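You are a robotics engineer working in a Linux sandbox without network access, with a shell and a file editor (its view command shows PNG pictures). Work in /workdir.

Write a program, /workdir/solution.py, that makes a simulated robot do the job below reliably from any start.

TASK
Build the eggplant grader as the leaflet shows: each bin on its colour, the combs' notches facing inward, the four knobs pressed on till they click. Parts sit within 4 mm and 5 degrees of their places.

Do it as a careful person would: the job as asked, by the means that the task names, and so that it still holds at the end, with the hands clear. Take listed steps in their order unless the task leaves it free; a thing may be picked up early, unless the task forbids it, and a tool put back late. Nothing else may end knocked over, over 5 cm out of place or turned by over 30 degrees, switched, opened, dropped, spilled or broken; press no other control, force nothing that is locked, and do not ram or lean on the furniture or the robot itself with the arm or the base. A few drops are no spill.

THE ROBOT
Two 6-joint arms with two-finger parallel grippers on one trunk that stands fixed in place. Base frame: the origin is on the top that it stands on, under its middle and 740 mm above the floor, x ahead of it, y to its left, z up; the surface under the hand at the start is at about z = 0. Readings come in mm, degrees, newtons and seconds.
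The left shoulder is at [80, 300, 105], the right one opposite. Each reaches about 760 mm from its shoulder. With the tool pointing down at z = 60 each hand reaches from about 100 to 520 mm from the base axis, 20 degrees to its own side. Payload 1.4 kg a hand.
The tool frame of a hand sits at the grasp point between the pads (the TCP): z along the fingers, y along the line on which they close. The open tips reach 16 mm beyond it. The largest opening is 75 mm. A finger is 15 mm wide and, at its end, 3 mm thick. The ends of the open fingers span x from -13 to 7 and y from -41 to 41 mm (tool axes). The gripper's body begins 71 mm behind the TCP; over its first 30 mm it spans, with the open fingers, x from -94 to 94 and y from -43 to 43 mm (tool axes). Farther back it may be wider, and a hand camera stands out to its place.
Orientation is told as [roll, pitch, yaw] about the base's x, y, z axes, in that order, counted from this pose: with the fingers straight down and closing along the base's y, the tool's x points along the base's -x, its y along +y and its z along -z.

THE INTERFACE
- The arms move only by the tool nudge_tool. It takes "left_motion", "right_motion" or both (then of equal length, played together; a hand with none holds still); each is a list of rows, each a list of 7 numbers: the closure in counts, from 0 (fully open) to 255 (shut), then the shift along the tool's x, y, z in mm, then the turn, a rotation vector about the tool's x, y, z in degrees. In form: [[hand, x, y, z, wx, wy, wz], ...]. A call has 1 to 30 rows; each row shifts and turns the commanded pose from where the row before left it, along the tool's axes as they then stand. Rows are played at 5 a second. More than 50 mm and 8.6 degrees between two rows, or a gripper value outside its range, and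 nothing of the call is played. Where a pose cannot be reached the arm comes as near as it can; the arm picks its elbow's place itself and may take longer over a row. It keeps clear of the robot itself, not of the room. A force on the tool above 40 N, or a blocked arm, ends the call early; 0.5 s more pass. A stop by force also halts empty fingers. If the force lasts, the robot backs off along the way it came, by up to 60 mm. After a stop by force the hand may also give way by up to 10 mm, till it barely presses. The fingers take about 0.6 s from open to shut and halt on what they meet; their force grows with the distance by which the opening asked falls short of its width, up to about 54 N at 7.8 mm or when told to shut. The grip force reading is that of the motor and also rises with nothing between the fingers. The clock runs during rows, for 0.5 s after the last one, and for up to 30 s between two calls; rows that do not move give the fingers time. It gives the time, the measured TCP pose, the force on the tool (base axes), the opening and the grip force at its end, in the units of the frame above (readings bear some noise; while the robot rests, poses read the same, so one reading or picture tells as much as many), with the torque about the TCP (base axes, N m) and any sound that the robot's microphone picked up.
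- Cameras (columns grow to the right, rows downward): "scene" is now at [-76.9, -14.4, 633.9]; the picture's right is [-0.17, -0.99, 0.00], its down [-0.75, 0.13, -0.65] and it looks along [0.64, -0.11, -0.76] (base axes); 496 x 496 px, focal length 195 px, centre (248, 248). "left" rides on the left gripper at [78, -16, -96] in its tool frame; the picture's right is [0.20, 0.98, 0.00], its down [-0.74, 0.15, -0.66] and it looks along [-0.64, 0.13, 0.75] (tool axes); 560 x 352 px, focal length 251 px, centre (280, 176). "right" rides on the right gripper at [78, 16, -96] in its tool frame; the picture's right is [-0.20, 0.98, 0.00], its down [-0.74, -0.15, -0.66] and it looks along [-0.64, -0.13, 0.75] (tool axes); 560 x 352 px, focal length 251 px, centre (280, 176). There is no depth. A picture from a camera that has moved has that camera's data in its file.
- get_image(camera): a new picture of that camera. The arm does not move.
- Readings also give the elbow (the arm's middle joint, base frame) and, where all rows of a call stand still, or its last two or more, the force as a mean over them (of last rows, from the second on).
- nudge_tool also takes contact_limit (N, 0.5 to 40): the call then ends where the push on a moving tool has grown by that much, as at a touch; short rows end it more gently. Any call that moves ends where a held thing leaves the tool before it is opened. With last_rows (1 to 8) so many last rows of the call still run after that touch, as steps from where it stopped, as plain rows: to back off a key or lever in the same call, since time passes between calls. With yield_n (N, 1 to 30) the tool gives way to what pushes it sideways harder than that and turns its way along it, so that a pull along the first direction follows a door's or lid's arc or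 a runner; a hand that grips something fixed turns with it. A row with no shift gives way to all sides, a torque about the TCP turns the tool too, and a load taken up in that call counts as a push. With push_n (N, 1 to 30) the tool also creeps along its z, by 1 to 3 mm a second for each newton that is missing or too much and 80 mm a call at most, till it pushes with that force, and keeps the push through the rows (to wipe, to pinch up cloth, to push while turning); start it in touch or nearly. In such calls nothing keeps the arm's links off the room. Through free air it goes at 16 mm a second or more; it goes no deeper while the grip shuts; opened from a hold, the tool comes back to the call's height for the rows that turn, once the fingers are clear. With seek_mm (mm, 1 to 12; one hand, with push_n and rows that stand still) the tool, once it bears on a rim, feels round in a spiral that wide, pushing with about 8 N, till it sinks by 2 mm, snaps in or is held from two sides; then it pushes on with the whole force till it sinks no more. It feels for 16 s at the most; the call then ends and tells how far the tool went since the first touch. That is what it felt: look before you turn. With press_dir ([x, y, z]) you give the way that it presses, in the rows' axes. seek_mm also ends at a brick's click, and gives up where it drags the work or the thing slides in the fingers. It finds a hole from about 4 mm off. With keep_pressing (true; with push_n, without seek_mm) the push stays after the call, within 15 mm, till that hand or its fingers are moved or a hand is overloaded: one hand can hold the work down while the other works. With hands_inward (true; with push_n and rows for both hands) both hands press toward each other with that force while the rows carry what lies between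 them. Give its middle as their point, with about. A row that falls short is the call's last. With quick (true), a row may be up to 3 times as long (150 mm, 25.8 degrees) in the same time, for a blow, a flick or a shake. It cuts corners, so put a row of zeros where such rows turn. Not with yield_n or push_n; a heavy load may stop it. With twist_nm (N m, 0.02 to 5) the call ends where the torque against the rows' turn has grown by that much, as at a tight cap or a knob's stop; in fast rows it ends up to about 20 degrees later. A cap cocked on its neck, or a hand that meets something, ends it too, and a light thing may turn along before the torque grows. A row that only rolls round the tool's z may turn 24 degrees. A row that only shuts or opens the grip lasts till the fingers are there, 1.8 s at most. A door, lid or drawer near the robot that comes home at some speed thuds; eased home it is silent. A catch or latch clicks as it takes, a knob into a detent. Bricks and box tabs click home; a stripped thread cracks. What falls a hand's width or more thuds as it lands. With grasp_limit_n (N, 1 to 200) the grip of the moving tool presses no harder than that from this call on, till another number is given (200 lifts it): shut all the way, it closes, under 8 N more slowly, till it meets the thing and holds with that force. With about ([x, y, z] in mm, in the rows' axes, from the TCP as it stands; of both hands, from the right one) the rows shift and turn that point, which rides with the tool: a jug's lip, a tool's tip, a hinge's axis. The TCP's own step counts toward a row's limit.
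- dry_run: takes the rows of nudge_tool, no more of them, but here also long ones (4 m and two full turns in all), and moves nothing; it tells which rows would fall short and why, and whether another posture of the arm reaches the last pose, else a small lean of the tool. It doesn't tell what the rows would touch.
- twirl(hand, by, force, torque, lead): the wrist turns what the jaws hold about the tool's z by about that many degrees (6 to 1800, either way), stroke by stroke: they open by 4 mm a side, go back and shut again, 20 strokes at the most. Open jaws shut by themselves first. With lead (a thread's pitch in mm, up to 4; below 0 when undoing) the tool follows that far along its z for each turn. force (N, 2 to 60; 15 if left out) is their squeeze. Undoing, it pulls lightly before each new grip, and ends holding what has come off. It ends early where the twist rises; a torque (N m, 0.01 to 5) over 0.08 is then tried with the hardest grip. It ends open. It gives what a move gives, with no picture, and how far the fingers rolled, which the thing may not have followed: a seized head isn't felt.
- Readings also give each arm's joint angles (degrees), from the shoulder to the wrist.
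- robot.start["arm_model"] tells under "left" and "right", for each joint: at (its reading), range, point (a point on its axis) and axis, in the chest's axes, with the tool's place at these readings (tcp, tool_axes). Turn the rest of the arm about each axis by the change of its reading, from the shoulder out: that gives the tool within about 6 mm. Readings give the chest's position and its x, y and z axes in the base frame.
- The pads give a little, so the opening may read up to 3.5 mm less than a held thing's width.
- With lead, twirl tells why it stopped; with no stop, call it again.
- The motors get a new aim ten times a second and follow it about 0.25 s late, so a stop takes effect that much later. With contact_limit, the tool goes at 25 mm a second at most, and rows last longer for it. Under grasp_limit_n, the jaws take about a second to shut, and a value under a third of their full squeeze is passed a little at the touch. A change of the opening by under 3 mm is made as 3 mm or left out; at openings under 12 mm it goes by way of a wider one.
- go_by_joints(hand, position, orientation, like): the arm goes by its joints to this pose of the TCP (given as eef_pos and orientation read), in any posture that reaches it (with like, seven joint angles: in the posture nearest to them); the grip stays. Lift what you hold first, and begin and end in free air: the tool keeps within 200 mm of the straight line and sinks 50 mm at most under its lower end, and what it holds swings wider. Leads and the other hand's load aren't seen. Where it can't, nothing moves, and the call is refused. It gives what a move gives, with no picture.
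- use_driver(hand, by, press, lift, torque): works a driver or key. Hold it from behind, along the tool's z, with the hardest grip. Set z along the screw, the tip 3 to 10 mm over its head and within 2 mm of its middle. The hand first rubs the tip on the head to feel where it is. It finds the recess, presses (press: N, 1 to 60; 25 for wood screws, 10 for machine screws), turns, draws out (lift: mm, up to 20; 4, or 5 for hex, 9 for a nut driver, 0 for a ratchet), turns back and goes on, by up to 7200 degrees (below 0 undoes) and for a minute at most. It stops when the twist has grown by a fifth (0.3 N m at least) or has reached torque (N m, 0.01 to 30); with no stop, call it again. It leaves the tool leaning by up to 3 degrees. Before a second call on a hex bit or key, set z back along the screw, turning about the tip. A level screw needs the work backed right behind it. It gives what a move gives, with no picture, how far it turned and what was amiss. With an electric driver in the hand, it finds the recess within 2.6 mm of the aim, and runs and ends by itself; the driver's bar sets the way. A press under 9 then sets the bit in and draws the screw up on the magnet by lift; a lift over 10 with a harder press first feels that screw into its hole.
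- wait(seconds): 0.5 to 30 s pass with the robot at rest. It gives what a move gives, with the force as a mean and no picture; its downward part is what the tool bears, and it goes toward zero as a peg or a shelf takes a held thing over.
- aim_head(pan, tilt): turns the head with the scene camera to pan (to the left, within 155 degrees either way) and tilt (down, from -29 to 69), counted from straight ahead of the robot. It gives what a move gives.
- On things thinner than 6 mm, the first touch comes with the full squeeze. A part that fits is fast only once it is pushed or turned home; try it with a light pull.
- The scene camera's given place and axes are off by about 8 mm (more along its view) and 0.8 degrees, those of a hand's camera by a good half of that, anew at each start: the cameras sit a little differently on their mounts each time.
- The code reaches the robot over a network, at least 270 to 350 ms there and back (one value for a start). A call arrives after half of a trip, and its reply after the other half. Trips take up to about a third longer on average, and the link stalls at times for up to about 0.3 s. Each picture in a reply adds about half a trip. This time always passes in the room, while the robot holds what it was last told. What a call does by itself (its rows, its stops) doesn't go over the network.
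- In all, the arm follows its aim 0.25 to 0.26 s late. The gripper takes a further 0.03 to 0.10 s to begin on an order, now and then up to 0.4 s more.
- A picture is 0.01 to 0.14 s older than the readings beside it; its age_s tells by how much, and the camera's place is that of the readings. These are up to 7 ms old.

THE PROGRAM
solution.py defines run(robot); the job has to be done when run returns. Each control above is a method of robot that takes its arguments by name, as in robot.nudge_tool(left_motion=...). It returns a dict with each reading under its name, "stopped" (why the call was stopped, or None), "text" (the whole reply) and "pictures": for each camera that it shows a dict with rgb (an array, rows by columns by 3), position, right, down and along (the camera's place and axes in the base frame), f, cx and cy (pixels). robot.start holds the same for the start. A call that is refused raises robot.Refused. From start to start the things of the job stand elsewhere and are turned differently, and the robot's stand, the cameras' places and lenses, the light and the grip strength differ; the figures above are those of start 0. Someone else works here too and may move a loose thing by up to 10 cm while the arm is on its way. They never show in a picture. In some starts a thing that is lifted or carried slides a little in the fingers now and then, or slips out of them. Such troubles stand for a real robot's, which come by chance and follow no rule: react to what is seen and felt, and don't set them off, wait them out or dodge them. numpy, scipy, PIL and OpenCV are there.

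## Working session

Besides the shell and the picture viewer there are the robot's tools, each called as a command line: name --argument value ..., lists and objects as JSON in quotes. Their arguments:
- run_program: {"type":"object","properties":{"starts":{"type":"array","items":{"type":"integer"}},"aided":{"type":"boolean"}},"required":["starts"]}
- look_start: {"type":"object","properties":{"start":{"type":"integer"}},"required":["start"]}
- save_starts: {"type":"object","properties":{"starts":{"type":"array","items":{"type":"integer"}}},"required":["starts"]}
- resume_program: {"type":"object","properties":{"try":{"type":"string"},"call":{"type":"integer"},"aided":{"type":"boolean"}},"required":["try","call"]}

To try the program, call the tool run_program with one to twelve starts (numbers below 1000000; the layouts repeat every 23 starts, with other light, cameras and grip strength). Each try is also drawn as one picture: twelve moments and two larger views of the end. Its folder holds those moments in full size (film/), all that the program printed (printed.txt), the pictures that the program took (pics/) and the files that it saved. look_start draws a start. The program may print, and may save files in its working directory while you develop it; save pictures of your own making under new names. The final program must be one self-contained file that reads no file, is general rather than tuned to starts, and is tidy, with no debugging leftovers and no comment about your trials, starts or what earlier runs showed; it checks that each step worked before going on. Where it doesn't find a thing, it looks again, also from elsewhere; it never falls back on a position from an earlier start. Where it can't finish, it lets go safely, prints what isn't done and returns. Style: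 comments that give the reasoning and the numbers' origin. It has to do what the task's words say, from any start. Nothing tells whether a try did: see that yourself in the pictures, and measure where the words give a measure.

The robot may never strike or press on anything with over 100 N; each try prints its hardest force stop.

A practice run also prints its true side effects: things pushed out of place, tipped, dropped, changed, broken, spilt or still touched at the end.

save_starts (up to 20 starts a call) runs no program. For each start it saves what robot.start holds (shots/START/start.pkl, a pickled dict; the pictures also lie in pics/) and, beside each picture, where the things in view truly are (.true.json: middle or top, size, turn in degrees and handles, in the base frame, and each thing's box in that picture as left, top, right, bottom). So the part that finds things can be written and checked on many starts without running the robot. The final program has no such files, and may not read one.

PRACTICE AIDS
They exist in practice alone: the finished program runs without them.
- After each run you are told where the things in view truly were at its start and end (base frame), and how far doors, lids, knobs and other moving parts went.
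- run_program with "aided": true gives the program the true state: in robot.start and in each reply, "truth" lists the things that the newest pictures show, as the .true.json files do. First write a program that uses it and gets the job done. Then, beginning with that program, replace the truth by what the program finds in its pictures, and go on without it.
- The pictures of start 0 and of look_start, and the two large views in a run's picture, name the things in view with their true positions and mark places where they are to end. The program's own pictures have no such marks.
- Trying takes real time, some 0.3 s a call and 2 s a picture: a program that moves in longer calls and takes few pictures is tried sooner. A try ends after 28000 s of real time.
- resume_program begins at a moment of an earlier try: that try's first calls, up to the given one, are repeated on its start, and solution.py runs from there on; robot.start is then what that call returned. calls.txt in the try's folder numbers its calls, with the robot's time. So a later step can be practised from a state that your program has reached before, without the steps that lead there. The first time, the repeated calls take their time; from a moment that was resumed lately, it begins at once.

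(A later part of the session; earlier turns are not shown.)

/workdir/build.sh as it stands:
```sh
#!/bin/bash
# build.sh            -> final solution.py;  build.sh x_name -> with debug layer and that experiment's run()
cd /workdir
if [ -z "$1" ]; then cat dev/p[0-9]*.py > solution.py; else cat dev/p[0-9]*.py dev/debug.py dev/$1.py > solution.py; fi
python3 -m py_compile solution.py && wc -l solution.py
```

```bash
cd /workdir; cat dev/p30_vision.py dev/p62_fallen.py
```

```text
# ---------------------------------------------------------------------------
# Pictures: colours, edges, and fitting shapes to them
# ---------------------------------------------------------------------------

# A colour is told by log(R/G) and log(B/G) against the grey of the room.  Light and shade change
# how far out it lies there, but hardly its direction.
# paint: (direction in degrees, its spread, least and greatest distance from grey)
HUES = {"wood": (-60, 11, 0.22, 0.75), "yellow": (-82, 8, 0.65, 9), "orange": (-51, 9, 0.68, 9),
        "red": (-8, 15, 0.45, 9), "blue": (130, 22, 0.3, 9), "green": (-146, 20, 0.3, 9),
        "brown": (-50, 25, 0.1, 0.6)}
GREY_REACH = 0.2             # greys lie within this distance of the room's grey
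POINT_NOISE = 0.5            # pixels: scatter of a point on an edge
EDGE_NOISE = 0.2             # pixels: error that all points of an edge share
CREASE_NOISE = 0.6           # the same for an edge within one tone, which a chamfer or a glint shifts
MIRROR_NOISE = 0.4           # mm, on top of that for steel: near its outline it mirrors what lies behind it
UNSEEN_MARK = 0.2            # a hidden mark scores more than one that is seen to be missing


def ramp(x, low, high):
    return np.clip((x - low) / (high - low), 0.0, 1.0)


class Picture:
    """A picture with its camera."""

    def __init__(self, data):
        self.rgb = np.asarray(data["rgb"], np.float32)
        self.height, self.width = self.rgb.shape[:2]
        self.f = data["f"]
        self.centre = np.array([data["cx"], data["cy"]]) - 0.5      # pixel middles are at halves
        axes = np.array([data["right"], data["down"], data["along"]]).T
        self.camera = pose(data["position"], Rotation.from_matrix(axes).as_matrix())
        pixels = self.rgb[::3, ::3].reshape(-1, 3)
        level = pixels.max(1)
        greys = pixels[(np.ptp(pixels, axis=1) < 0.22 * level) & (level > 70) & (level < 235)]
        grey = np.median(greys if len(greys) > 200 else pixels, axis=0)
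        self.balance = grey[1] / grey
        self.grey = grey[1]

    def project(self, points):
        """Pixels of points given in the camera's axes."""
        return self.centre + self.f * points[..., :2] / np.maximum(points[..., 2:], 1e-3)

    def rays(self, pixels):
        pixels = np.asarray(pixels, float)
        return np.concatenate([(pixels - self.centre) / self.f, np.ones_like(pixels[..., :1])], -1)

    def silhouette(self, corners):
        """Polygon that a convex solid covers; corners behind the camera are drawn in front of it."""
        pixels = self.project(np.maximum(corners, [-np.inf, -np.inf, 8]))
        return cv2.convexHull(np.round(pixels).astype(np.int32))

    def inside(self, pixels, border=2):
        return ((pixels >= border) & (pixels <= [self.width - 1 - border, self.height - 1 - border])).all(-1)

    def colours(self, pixels):
        flat_pixels = pixels.reshape(len(pixels), -1, 2).astype(np.float32)
        values = cv2.remap(self.rgb, flat_pixels[..., 0], flat_pixels[..., 1], cv2.INTER_CUBIC,
                           borderMode=cv2.BORDER_REPLICATE)
        return np.maximum(values, 0).reshape(pixels.shape[:-1] + (3,))

    def like(self, paint, colours=None):
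        """How well colours (default: all pixels) fit a paint, from 0 to 1."""
        c = (self.rgb if colours is None else colours) * self.balance + 4.0
        a, b = np.log(c[..., 0] / c[..., 1]), np.log(c[..., 2] / c[..., 1])
        strength = np.hypot(a, b)
        if paint in HUES:
            hue, spread, least, most = HUES[paint]
            off = wrap(np.degrees(np.arctan2(b, a)) - hue) / spread
            return (np.exp(-0.5 * off ** 4) * ramp(strength, 0.7 * least, 1.1 * least)
                    * ramp(strength, 1.3 * most, 0.95 * most))
        fit = ramp(strength, 1.7 * GREY_REACH, 0.8 * GREY_REACH)
        light = c[..., 1] / self.grey
        if paint in ("black", "robot"):
            return fit * ramp(light, 0.95, 0.65)
        return fit * ramp(light, 0.25, 0.45)

    def standing_out(self, paint):
        """A map that is higher by about 1 on that paint than on the table beside it."""
        if paint in HUES:
            return self.like(paint)
        # Things are lighter or darker than the table by a factor of e ** 0.4 or more.
        light = np.log(self.rgb.mean(2) + 8) / 0.4
        colourful = np.max([self.like(hue) for hue in HUES if hue != "brown"], 0)
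        return (-light if paint == "black" else light) - 1.5 * colourful


class Outline:
    """The points on the edges of bodies that a camera should see."""

    SPACING = 5.0                # pixels between points along an edge

    def __init__(self, picture, bodies, wanted, balls):
        """bodies: [(shape, pose in the camera)], the last one upright; wanted: numbers; balls: what else hides."""
        self.picture = picture
        self._sample(bodies, wanted)
        self._keep(~behind_balls(self.points, balls))
        self._drop_hidden(bodies)
        _, edge, counts = np.unique(self.body * 1000 + self.edge, return_inverse=True, return_counts=True)
        self.fellows = counts[edge]
        # Shading shifts all points of an edge alike, so a long edge is worth less than their sum.
        self.faint = TONE[self.sides[0]] == TONE[self.sides[1]]
        mirror = (self.sides == PAINT["steel"]).any(0) * MIRROR_NOISE * picture.f / self.points[:, 2]
        self.variance = POINT_NOISE ** 2 + self.fellows * (np.where(self.faint, CREASE_NOISE, EDGE_NOISE) ** 2 + mirror ** 2)

    def _keep(self, rows):
        for name in ("body", "edge", "local", "points", "pixels", "across"):
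            setattr(self, name, getattr(self, name)[rows])

    def _sample(self, bodies, wanted):
        pic, columns = self.picture, []
        for number in wanted:
            shape, T = bodies[number]
            edges = shape.outline(inv(T)[:3, 3], bodies[-1][1][:3, 2] @ T[:3, :3])
            ends = apply(T, edges)
            # Steps that look equally long from where each edge is nearest
            nearest = np.maximum(ends[..., 2].min(1), 0.5 * ends[..., 2].mean(1)).clip(40)
            length = np.linalg.norm(ends[:, 1] - ends[:, 0], axis=1) * pic.f / nearest
            on_screen = np.linalg.norm(np.diff(pic.project(ends), axis=1)[:, 0], axis=1)
            counts = np.maximum(np.minimum(length, on_screen) / self.SPACING, 1).astype(int)
            edge = np.repeat(np.arange(len(edges)), counts)
            share = (np.arange(len(edge)) - np.repeat(np.cumsum(counts) - counts, counts) + 0.5) / counts[edge]
            step = edges[edge, 1] - edges[edge, 0]
            local = edges[edge, 0] + share[:, None] * step
            columns.append((np.full(len(edge), number), edge, local, apply(T, local),
                            apply(T, local + 0.1 * unit(step))))
        self.body, self.edge, self.local, self.points, ahead = map(np.concatenate, zip(*columns))
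        self.pixels = pic.project(self.points)
        along = unit(pic.project(ahead) - self.pixels)
        self.across = np.c_[-along[:, 1], along[:, 0]]
        self._keep((self.points[:, 2] > 20) & pic.inside(self.pixels, 4))

    def _drop_hidden(self, bodies):
        """Keep points in plain view where the paint, the face or the depth changes across the edge."""
        n = len(self.pixels)
        offsets = np.array([0.0, -1.2, 1.2, -4.0, 4.0])
        rays = self.picture.rays(self.pixels + offsets[:, None, None] * self.across)
        depth, paint, normal, owner = (v.reshape((5, n) + v.shape[1:]) for v in cast(bodies, rays.reshape(-1, 3)))
        z = self.points[:, 2]
        in_view = depth[0] > z - 1.5 - 0.004 * z
        # Something else in front and close by may lie a little off where it is believed to be.
        in_view &= ~((owner[1:] != self.body) & (depth[1:] < z - 15)).any(0)
        with np.errstate(invalid="ignore"):
            changes = ((paint[1] != paint[2]) | ((normal[1] * normal[2]).sum(1) < 0.85)
                       | (np.abs(depth[1] - depth[2]) > 25))
        rows = in_view & changes & ((owner[1] == self.body) | (owner[2] == self.body))
        self.sides, self.behind = paint[1:3, rows], (owner[1:3] != self.body)[:, rows]
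        self._keep(rows)

    def offsets(self, poses):
        """How far across its edge each point has moved with the bodies at these poses (pixels)."""
        T = np.asarray(poses)[self.body]
        points = np.einsum("nij,nj->ni", T[:, :3, :3], self.local) + T[:, :3, 3]
        return ((self.picture.project(points) - self.pixels) * self.across).sum(1)

    def information(self, rows, frame):
        """What those points tell about a common shift (mm) and turn (degrees) in frame's axes."""
        p, across = self.points[rows], self.across[rows]
        slope = np.c_[across, -(across * p[:, :2]).sum(1) / p[:, 2]] * self.picture.f / p[:, 2:]
        slope = slope @ frame[:3, :3]
        J = np.c_[slope, np.radians(np.cross(apply(inv(frame), p), slope))]
        return J.T @ (J / self.variance[rows, None])


class Matches(Outline):
    """Those points, each with the picture's edges that it may be."""

    CHOICES = 3

    def search(self, reach):
        """Find the steps in colour across each point, and rate them by the colours on both sides."""
        pic, n = self.picture, len(self.pixels)
        self.found = np.zeros((n, self.CHOICES))
        self.quality = np.zeros((n, self.CHOICES))
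        if n == 0:
            return
        s = np.arange(-reach - 4, reach + 4.01, 0.5)
        along = np.c_[self.across[:, 1], -self.across[:, 0]]
        grid = (self.pixels[:, None, None] + s[None, :, None, None] * self.across[:, None, None]
                + np.array([-1.6, -0.8, 0, 0.8, 1.6])[None, None, :, None] * along[:, None, None])
        profile = pic.colours(grid).mean(2)
        slope = np.linalg.norm(gaussian_filter1d(profile, 1.5, axis=1, order=1), axis=2) * 2
        smooth = gaussian_filter1d(profile, 1.2, axis=1)
        side = [np.roll(smooth, 4, 1), np.roll(smooth, -4, 1)]        # 2 px before and beyond
        fits = np.ones((2, 2) + slope.shape)                          # [paint's side, colour's side]
        for k in range(2):
            for number in np.unique(self.sides[k]):
                rows = self.sides[k] == number
                for j in range(2):
                    fits[k, j, rows] = pic.like(PAINTS[number], side[j][rows])
        # What is believed to be table may be any other thing in the room.
        floor = np.where(self.sides == PAINT["table"], 0.3, 0.05)[..., None]
        # Close beside a thing, what lies behind it is often too deep in its shade to show any colour.
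        shade = np.array([ramp(colours.max(2) / pic.grey, 0.42, 0.22) for colours in side])
        floor = np.maximum(floor, 0.7 * shade * self.behind[..., None])
        rating = np.maximum(fits[0, 0], floor[0]) * np.maximum(fits[1, 1], floor[1])
        vivid = np.isin(self.sides, [PAINT[p] for p in HUES if p != "brown"])
        differ = self.sides[0] != self.sides[1]
        for k in range(2):
            rows = differ & vivid[k]
            rating[rows] *= 1 - 0.9 * fits[k, 1 - k, rows]
        dark = np.isin(self.sides, [PAINT["black"], PAINT["robot"]])
        rising = np.sign(side[1].sum(2) - side[0].sum(2))
        rating[rising * (dark[0].astype(int) - dark[1])[:, None] < 0] *= 0.1
        contrast = slope / (smooth.mean(2) + 40)
        rating *= ramp(contrast, 0.012, 0.1)
        left, right = np.roll(slope, 1, 1), np.roll(slope, -1, 1)
        peak = (slope > left) & (slope >= right) & (np.abs(s) <= reach) & pic.inside(grid[:, :, 2])
        place = s + 0.25 * (right - left) / np.maximum(2 * slope - left - right, 1e-6)
        rating = np.where(peak, rating, 0)
        best = np.argsort(-rating, axis=1)[:, :self.CHOICES]
        self.quality = np.take_along_axis(rating, best, 1)
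        self.found = np.take_along_axis(np.where(peak, place, 0), best, 1)

    def assign(self, offsets, blur):
        """The likeliest offset of each point, and how sure it is that it has found its edge."""
        odds = self.quality * np.exp(-0.5 * ((self.found - offsets[:, None]) / blur[:, None]) ** 2)
        total = odds.sum(1)
        return (odds * self.found).sum(1) / np.maximum(total, 1e-12), total / (total + 0.08)


class Fit:
    """Parameters w, of unit spread about 0 beforehand, that lay bodies on the edges in a picture.

    place(w) gives the poses of all shapes in the camera; worth tells how much each of them counts.
    Each point first takes any edge within blur pixels, or its own uncertainty; then ever nearer ones.
    """

    FINAL_BLUR = 0.8

    def __init__(self, picture, shapes, worth, balls, place, w, blur):
        size = len(w)
        for count in range(4):
            matches = Matches(picture, list(zip(shapes, place(w))), np.nonzero(worth)[0], balls)
            variance = matches.variance / worth[matches.body]
            J = jacobian(lambda v: matches.offsets(place(v)), w)
            leeway = 1 + 2.5 * np.linalg.norm(J, axis=1)
            blur = min(blur, leeway.max(initial=1))
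            fine = blur < 1.5
            matches.search(int(2 * blur) + 2)
            for _ in range(4):
                now = matches.offsets(place(w))
                aim, sure = matches.assign(now, np.minimum(blur, leeway))
                weight = sure / np.maximum(variance, (0.6 * np.minimum(blur, leeway)) ** 2)
                H = J.T @ (J * weight[:, None]) + np.eye(size)
                w = w + np.linalg.solve(H, J.T @ (weight * (aim - now)) - w)
                blur = max(0.75 * blur, self.FINAL_BLUR)
            if fine and count:
                break
        self.w, self.cov, self.matches = w, np.linalg.inv(H), matches
        self.sure = matches.assign(matches.offsets(place(w)), np.ones(len(J)))[1]

    def support(self, bodies):
        """How many points of these bodies were in view, and what share of their edges was found.

        Short edges count nearly as much as long ones: only they show a slide along the long ones.
        """
        rows = np.isin(self.matches.body, bodies)
        weight = (self.matches.fellows ** -0.6 * np.where(self.matches.faint, 0.4, 1))[rows]
        return int(rows.sum()), float(weight @ self.sure[rows] / max(weight.sum(), 1e-9))


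def jacobian(function, x, step=1e-3):
    y = function(x)
    return np.array([(function(x + step * e) - y) / step for e in np.eye(len(x))]).T.reshape(len(y), len(x))


def search(picture, camera, marks, hidden, area, grain, period):
    """The likeliest level poses (score, x, y, yaw) of a thing with these marks, best first.

    The picture is laid on level planes at the marks' heights.  Where all heights of a mark show its
    paint, there is the thing's footprint, from whichever side it is seen.  hidden(paint, height)
    masks pixels that tell nothing; area is ((x from, to), (y from, to)); period is that of its yaw.
    """
    points = np.array([mark[2:] for mark in marks], float)[..., :2]
    radius = np.linalg.norm(points, axis=2).max()
    pad = int(radius / grain) + 2
    xs, ys = (np.arange(a - pad * grain, b + (pad + 1) * grain, grain) for a, b in area)
    plane = np.stack(np.meshgrid(xs, ys, 0.0, indexing="ij"), -1)[:, :, 0]
    standing_out = lru_cache(picture.standing_out)

    @lru_cache
    def footprint(paint, heights):
        values = np.where(hidden(paint, min(heights)), np.nan, standing_out(paint)).astype(np.float32)
        layers = []
        for z in heights:
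            seen = apply(inv(camera), plane + z * UP)
            pixels = np.where(seen[..., 2:] > 30, picture.project(seen), -9).astype(np.float32)
            layers.append(cv2.remap(values, pixels[..., 0], pixels[..., 1], cv2.INTER_LINEAR, borderValue=np.nan))
        return np.fmin.reduce(layers)

    maps = [[footprint(paint, tuple(round(p[2] + z) for z in heights)) for p in pair] for paint, heights, *pair in marks]
    size = len(xs) - 2 * pad, len(ys) - 2 * pad
    best, best_yaw = np.full(size, -1.0, np.float32), np.zeros(size)
    for yaw in np.linspace(0, period, int(np.radians(period) * radius / (1.4 * grain)) + 1, endpoint=False):
        steps = np.round(points @ rot("z", yaw)[:2, :2].T / grain).astype(int) + pad
        score = np.zeros(size, np.float32)
        for layers, pair in zip(maps, steps):
            on, beside = (layer[i:i + size[0], j:j + size[1]] for layer, (i, j) in zip(layers, pair))
            contrast = np.clip(on - beside, -0.3, 1)
            score += np.where(np.isnan(contrast), UNSEEN_MARK, contrast)
        best_yaw[score > best] = yaw
        best = np.maximum(best, score)
    best /= len(marks)
    peaks = []
    for _ in range(5):
        i, j = np.unravel_index(best.argmax(), size)
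        peaks.append((float(best[i, j]), xs[i + pad], ys[j + pad], best_yaw[i, j]))
        cv2.circle(best, (int(j), int(i)), int(14 / grain), -1.0, -1)
    return peaks


def best_guess(picture, marks, place, size, random):
    """Parameters w, of unit spread, for which the pose place(w) lays marks on their paint.

    Coarser than a Fit but not misled by the wrong edges: it draws ever closer around the best draws.
    """
    points = np.array([[point + np.mean(heights) * UP for point in pair] for _, heights, *pair in marks])
    paints = np.array([mark[0] for mark in marks])
    maps = {paint: cv2.GaussianBlur(picture.standing_out(paint).astype(np.float32), (0, 0), 2) for paint in set(paints)}

    def pixels(w):
        return picture.project(apply(place(w), points)).ravel()

    mean, width = np.zeros(size), 1.3 * np.eye(size)
    for _ in range(5):
        steps = random.normal(size=(1500, size)) @ width.T
        at = (pixels(mean) + steps @ jacobian(pixels, mean).T).reshape(len(steps), -1, 2, 2).astype(np.float32)
        score = -0.05 * ((mean + steps) ** 2).sum(1)
        for paint, values in maps.items():
            on, beside = (cv2.remap(values, *np.moveaxis(at[:, paints == paint, k], -1, 0), cv2.INTER_LINEAR,
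                                    borderValue=np.nan) for k in (0, 1))
            score += np.nan_to_num(np.clip(on - beside, -0.3, 1), nan=UNSEEN_MARK).sum(1)
        best = steps[np.argsort(-score)[:40]]
        mean, width = mean + best.mean(0), np.linalg.cholesky(np.cov(best.T) + 1e-3 * np.eye(size))
    return mean


# ---------------------------------------------------------------------------
# Finding a part that has fallen: it may lie any way up, and on other things
# ---------------------------------------------------------------------------

def ridges(shape):
    """Points on the edges of a shape's convex body, with the normals of the two faces and a weight."""
    hull = ConvexHull(np.concatenate([c for c, paint in zip(shape.corners, shape.paints) if paint == shape.paints[0]]))
    normals, rows = hull.equations[:, :3], []
    for face, others in enumerate(hull.neighbors):
        for other in others[(others > face) & (normals[others] @ normals[face] < 0.999)]:
            a, b = hull.points[np.intersect1d(hull.simplices[face], hull.simplices[other])]
            length = np.linalg.norm(b - a)
            count = int(length / 20) + 1
            rows += [np.r_[p, normals[face], normals[other], length ** 0.6 / count]
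                     for p in np.linspace(a, b, 2 * count + 1)[1::2]]
    rows = np.array(rows, np.float32)
    return rows[:, :3], rows[:, 3:6], rows[:, 6:9], rows[:, 9]


class Glimpse:
    """A picture that is kept to rate poses of a part by, with all that hides the part in it or looks like it."""

    def __init__(self, world, eye, shape):
        picture = self.picture = eye.picture
        self.camera, self.holes, self.ridges = eye.camera(), np.array(shape.holes, float), ridges(shape)
        rays = picture.rays(np.mgrid[:picture.height:2, :picture.width:2][::-1].transpose(1, 2, 0))
        depth, paint, _, owner = cast(world.bodies(eye), rays.reshape(-1, 3))
        depth = np.minimum(depth, 999)
        depth[behind_balls(rays.reshape(-1, 3) * depth[:, None], world.blinds(eye))] = 0
        depth[(owner >= 0) & (TONE[paint] == TONE[shape.paints[0]])] = 0
        depth = cv2.erode(depth.reshape(rays.shape[:2]).astype(np.float32), np.ones((2, 2), np.uint8))
        depth = depth.repeat(2, 0).repeat(2, 1)[:picture.height, :picture.width]
        values = picture.standing_out(PAINTS[TONE[shape.paints[0]]]).astype(np.float32)
        self.maps = np.dstack([cv2.GaussianBlur(values, (0, 0), 1.5), np.log(picture.rgb.mean(2) + 8), depth])

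    def _read(self, points):
        """The maps' values at points (n, 3) in the camera's axes; NaN where these are hidden."""
        pixels = np.resize(self.picture.project(points).astype(np.float32), (len(points) // 1000 + 1, 1000, 2))
        values = cv2.remap(self.maps, pixels, None, cv2.INTER_LINEAR).reshape(-1, 3)[:len(points)]
        return np.where(values[:, 2:] > np.maximum(points[:, 2:] - 4, 30), values[:, :2], np.nan)

    def score(self, poses, margin):
        """For poses (n, 4, 4): how well the part's paint shows margin mm inside its outline, and not so far outside."""
        points, first, second, weights = self.ridges
        T = (inv(self.camera) @ poses).astype(np.float32)
        eyes = -np.einsum("ni,nij->nj", T[:, :3, 3], T[:, :3, :3])
        a, b = (eyes @ normals.T - (points * normals).sum(1) for normals in (first, second))
        n, k = np.nonzero(a * b < 0)       # of an edge's two faces, the camera sees one
        out = unit(np.abs(b[n, k, None]) * first[k] + np.abs(a[n, k, None]) * second[k])
        at, out = (np.einsum("nij,nj->ni", T[n, :3, :3], v) for v in (points[k], margin * out))
        on, beside = (self._read(T[n, :3, 3] + at + side * out)[:, 0] for side in (-1, 1))
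        contrast = np.nan_to_num(np.clip(on - beside, -0.3, 1), nan=UNSEEN_MARK)
        score = np.bincount(n, weights[k] * contrast, len(T)) / np.maximum(np.bincount(n, weights[k], len(T)), 1e-6)
        # A hole that faces the camera is darker than all around it; only that tells which way up the part is.
        for mouth in self.holes:
            spots = placed(T, mouth + np.r_[[np.zeros(3)], ring((0, 0, 0), 5.8, 6)])
            light = self._read(spots.reshape(-1, 3))[:, 1].reshape(len(T), -1)
            facing = ramp(unit(eyes - mouth)[:, 2] * (1 if mouth[2] else -1), 0.25, 0.6)
            score += 0.2 * facing * np.nan_to_num(ramp(np.sort(light[:, 1:])[:, 1] - light[:, 0], 0, 0.3) - 0.4)
        return score


def lying(shape, faces, centres, random):
    """Random poses of a shape with its middle over these points: on one of its faces or leaning, yawed by up to 90."""
    count = len(centres)
    tilts = random.normal(size=(count, 3)) * [1, 1, 0] * random.exponential(0.06, (count, 1))
    R = Rotation.from_rotvec(tilts).as_matrix() @ turns(2, random.uniform(-90, 90, count)) @ random.choice(faces, count)
    poses = np.tile(np.eye(4), (count, 1, 1))
    poses[:, :3, :3] = R
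    poses[:, :2, 3] = centres[:, :2] - (R @ shape.middle())[:, :2]
    poses[:, 2, 3] = random.exponential(15, count) * random.integers(0, 2, count) - (R[:, 2] @ shape.hull().T).min(1)
    return poses


def best_pose(glimpses, shape, faces, poses, random):
    """The pose that the glimpses bear out best, and its score.

    The poses given are improved by random steps, ever finer ones for ever fewer of the best.
    """
    def rate(T, margin):
        # Other things being equal, it lies flat and on the table.
        tilt = np.degrees(np.arccos(np.clip((T[:, 2, :3] @ faces[:, 2].T).max(1), -1, 1)))
        height = np.abs(placed(T, shape.hull())[..., 2].min(1))
        return np.mean([g.score(T, margin) for g in glimpses], 0) - 0.02 * np.sqrt(tilt) - 0.01 * np.sqrt(height)

    scores, middle, half = rate(poses, 3.5), shape.middle(), (shape.high - shape.low) / 2
    levers = np.hypot(np.roll(half, 1), np.roll(half, 2))
    for keep, size, steps in ((2000, 8, 5), (800, 6, 10), (300, 4, 20), (150, 2.5, 30), (40, 1.2, 40)):
        poses, margin = poses[np.argsort(-scores)[:keep]], min(1 + size / 2, 3.5)
        scores = rate(poses, margin)
        for _ in range(steps):
            moves = size * random.standard_t(3, (len(poses), 6)) * random.integers(0, 2, (len(poses), 6))
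            step = np.tile(np.eye(4), (len(poses), 1, 1))
            step[:, :3, :3] = Rotation.from_rotvec(moves[:, 3:] / levers).as_matrix()
            step[:, :3, 3] = middle + moves[:, :3] - step[:, :3, :3] @ middle
            tried = poses @ step
            rated = rate(tried, margin)
            poses[rated > scores], scores = tried[rated > scores], np.maximum(rated, scores)
    return poses[scores.argmax()], scores.max()
```

```bash
cd /workdir; cat dev/x_all.py; ./build.sh x_all; python3 -c "import ast;ast.parse(open('solution.py').read())" && wc -l solution.py; rm -rf runs/029_start*/snap runs/029_start*/pics; df -h . | tail -1
```

```text
RESUME = None
def run(robot):
    job = begin(robot, RESUME)
    log('T0', time.time())
    try:
        if not RESUME:
            job.prepare()
            checkpoint(job.world)
        else:
            fill = job.fill
            def fill_rest(seats):
                for seat in seats:
                    for part in seat.parts:
                        if not seat.part and part not in DBG.setdefault('taken', []) and part.parent is seat.parent and seat.holds(part.pose()):
                            seat.part = part; DBG['taken'].append(part)
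                fill(seats)
            job.fill = fill_rest
        job.build()
        job.leave()
        print('DONE', job.left_over(), end=' ')
    except Exception:
        print(traceback.format_exc()[-300:]); log(traceback.format_exc())
    save_events()
    print('calls', DBG['calls'], 'pics', DBG['n'], 'clicks', job.world.clicks, '%.0fs' % (time.time() - DBG['t0']))
3188 solution.py
3188 solution.py
/dev/vda        252G   23G   59G  28% /
```

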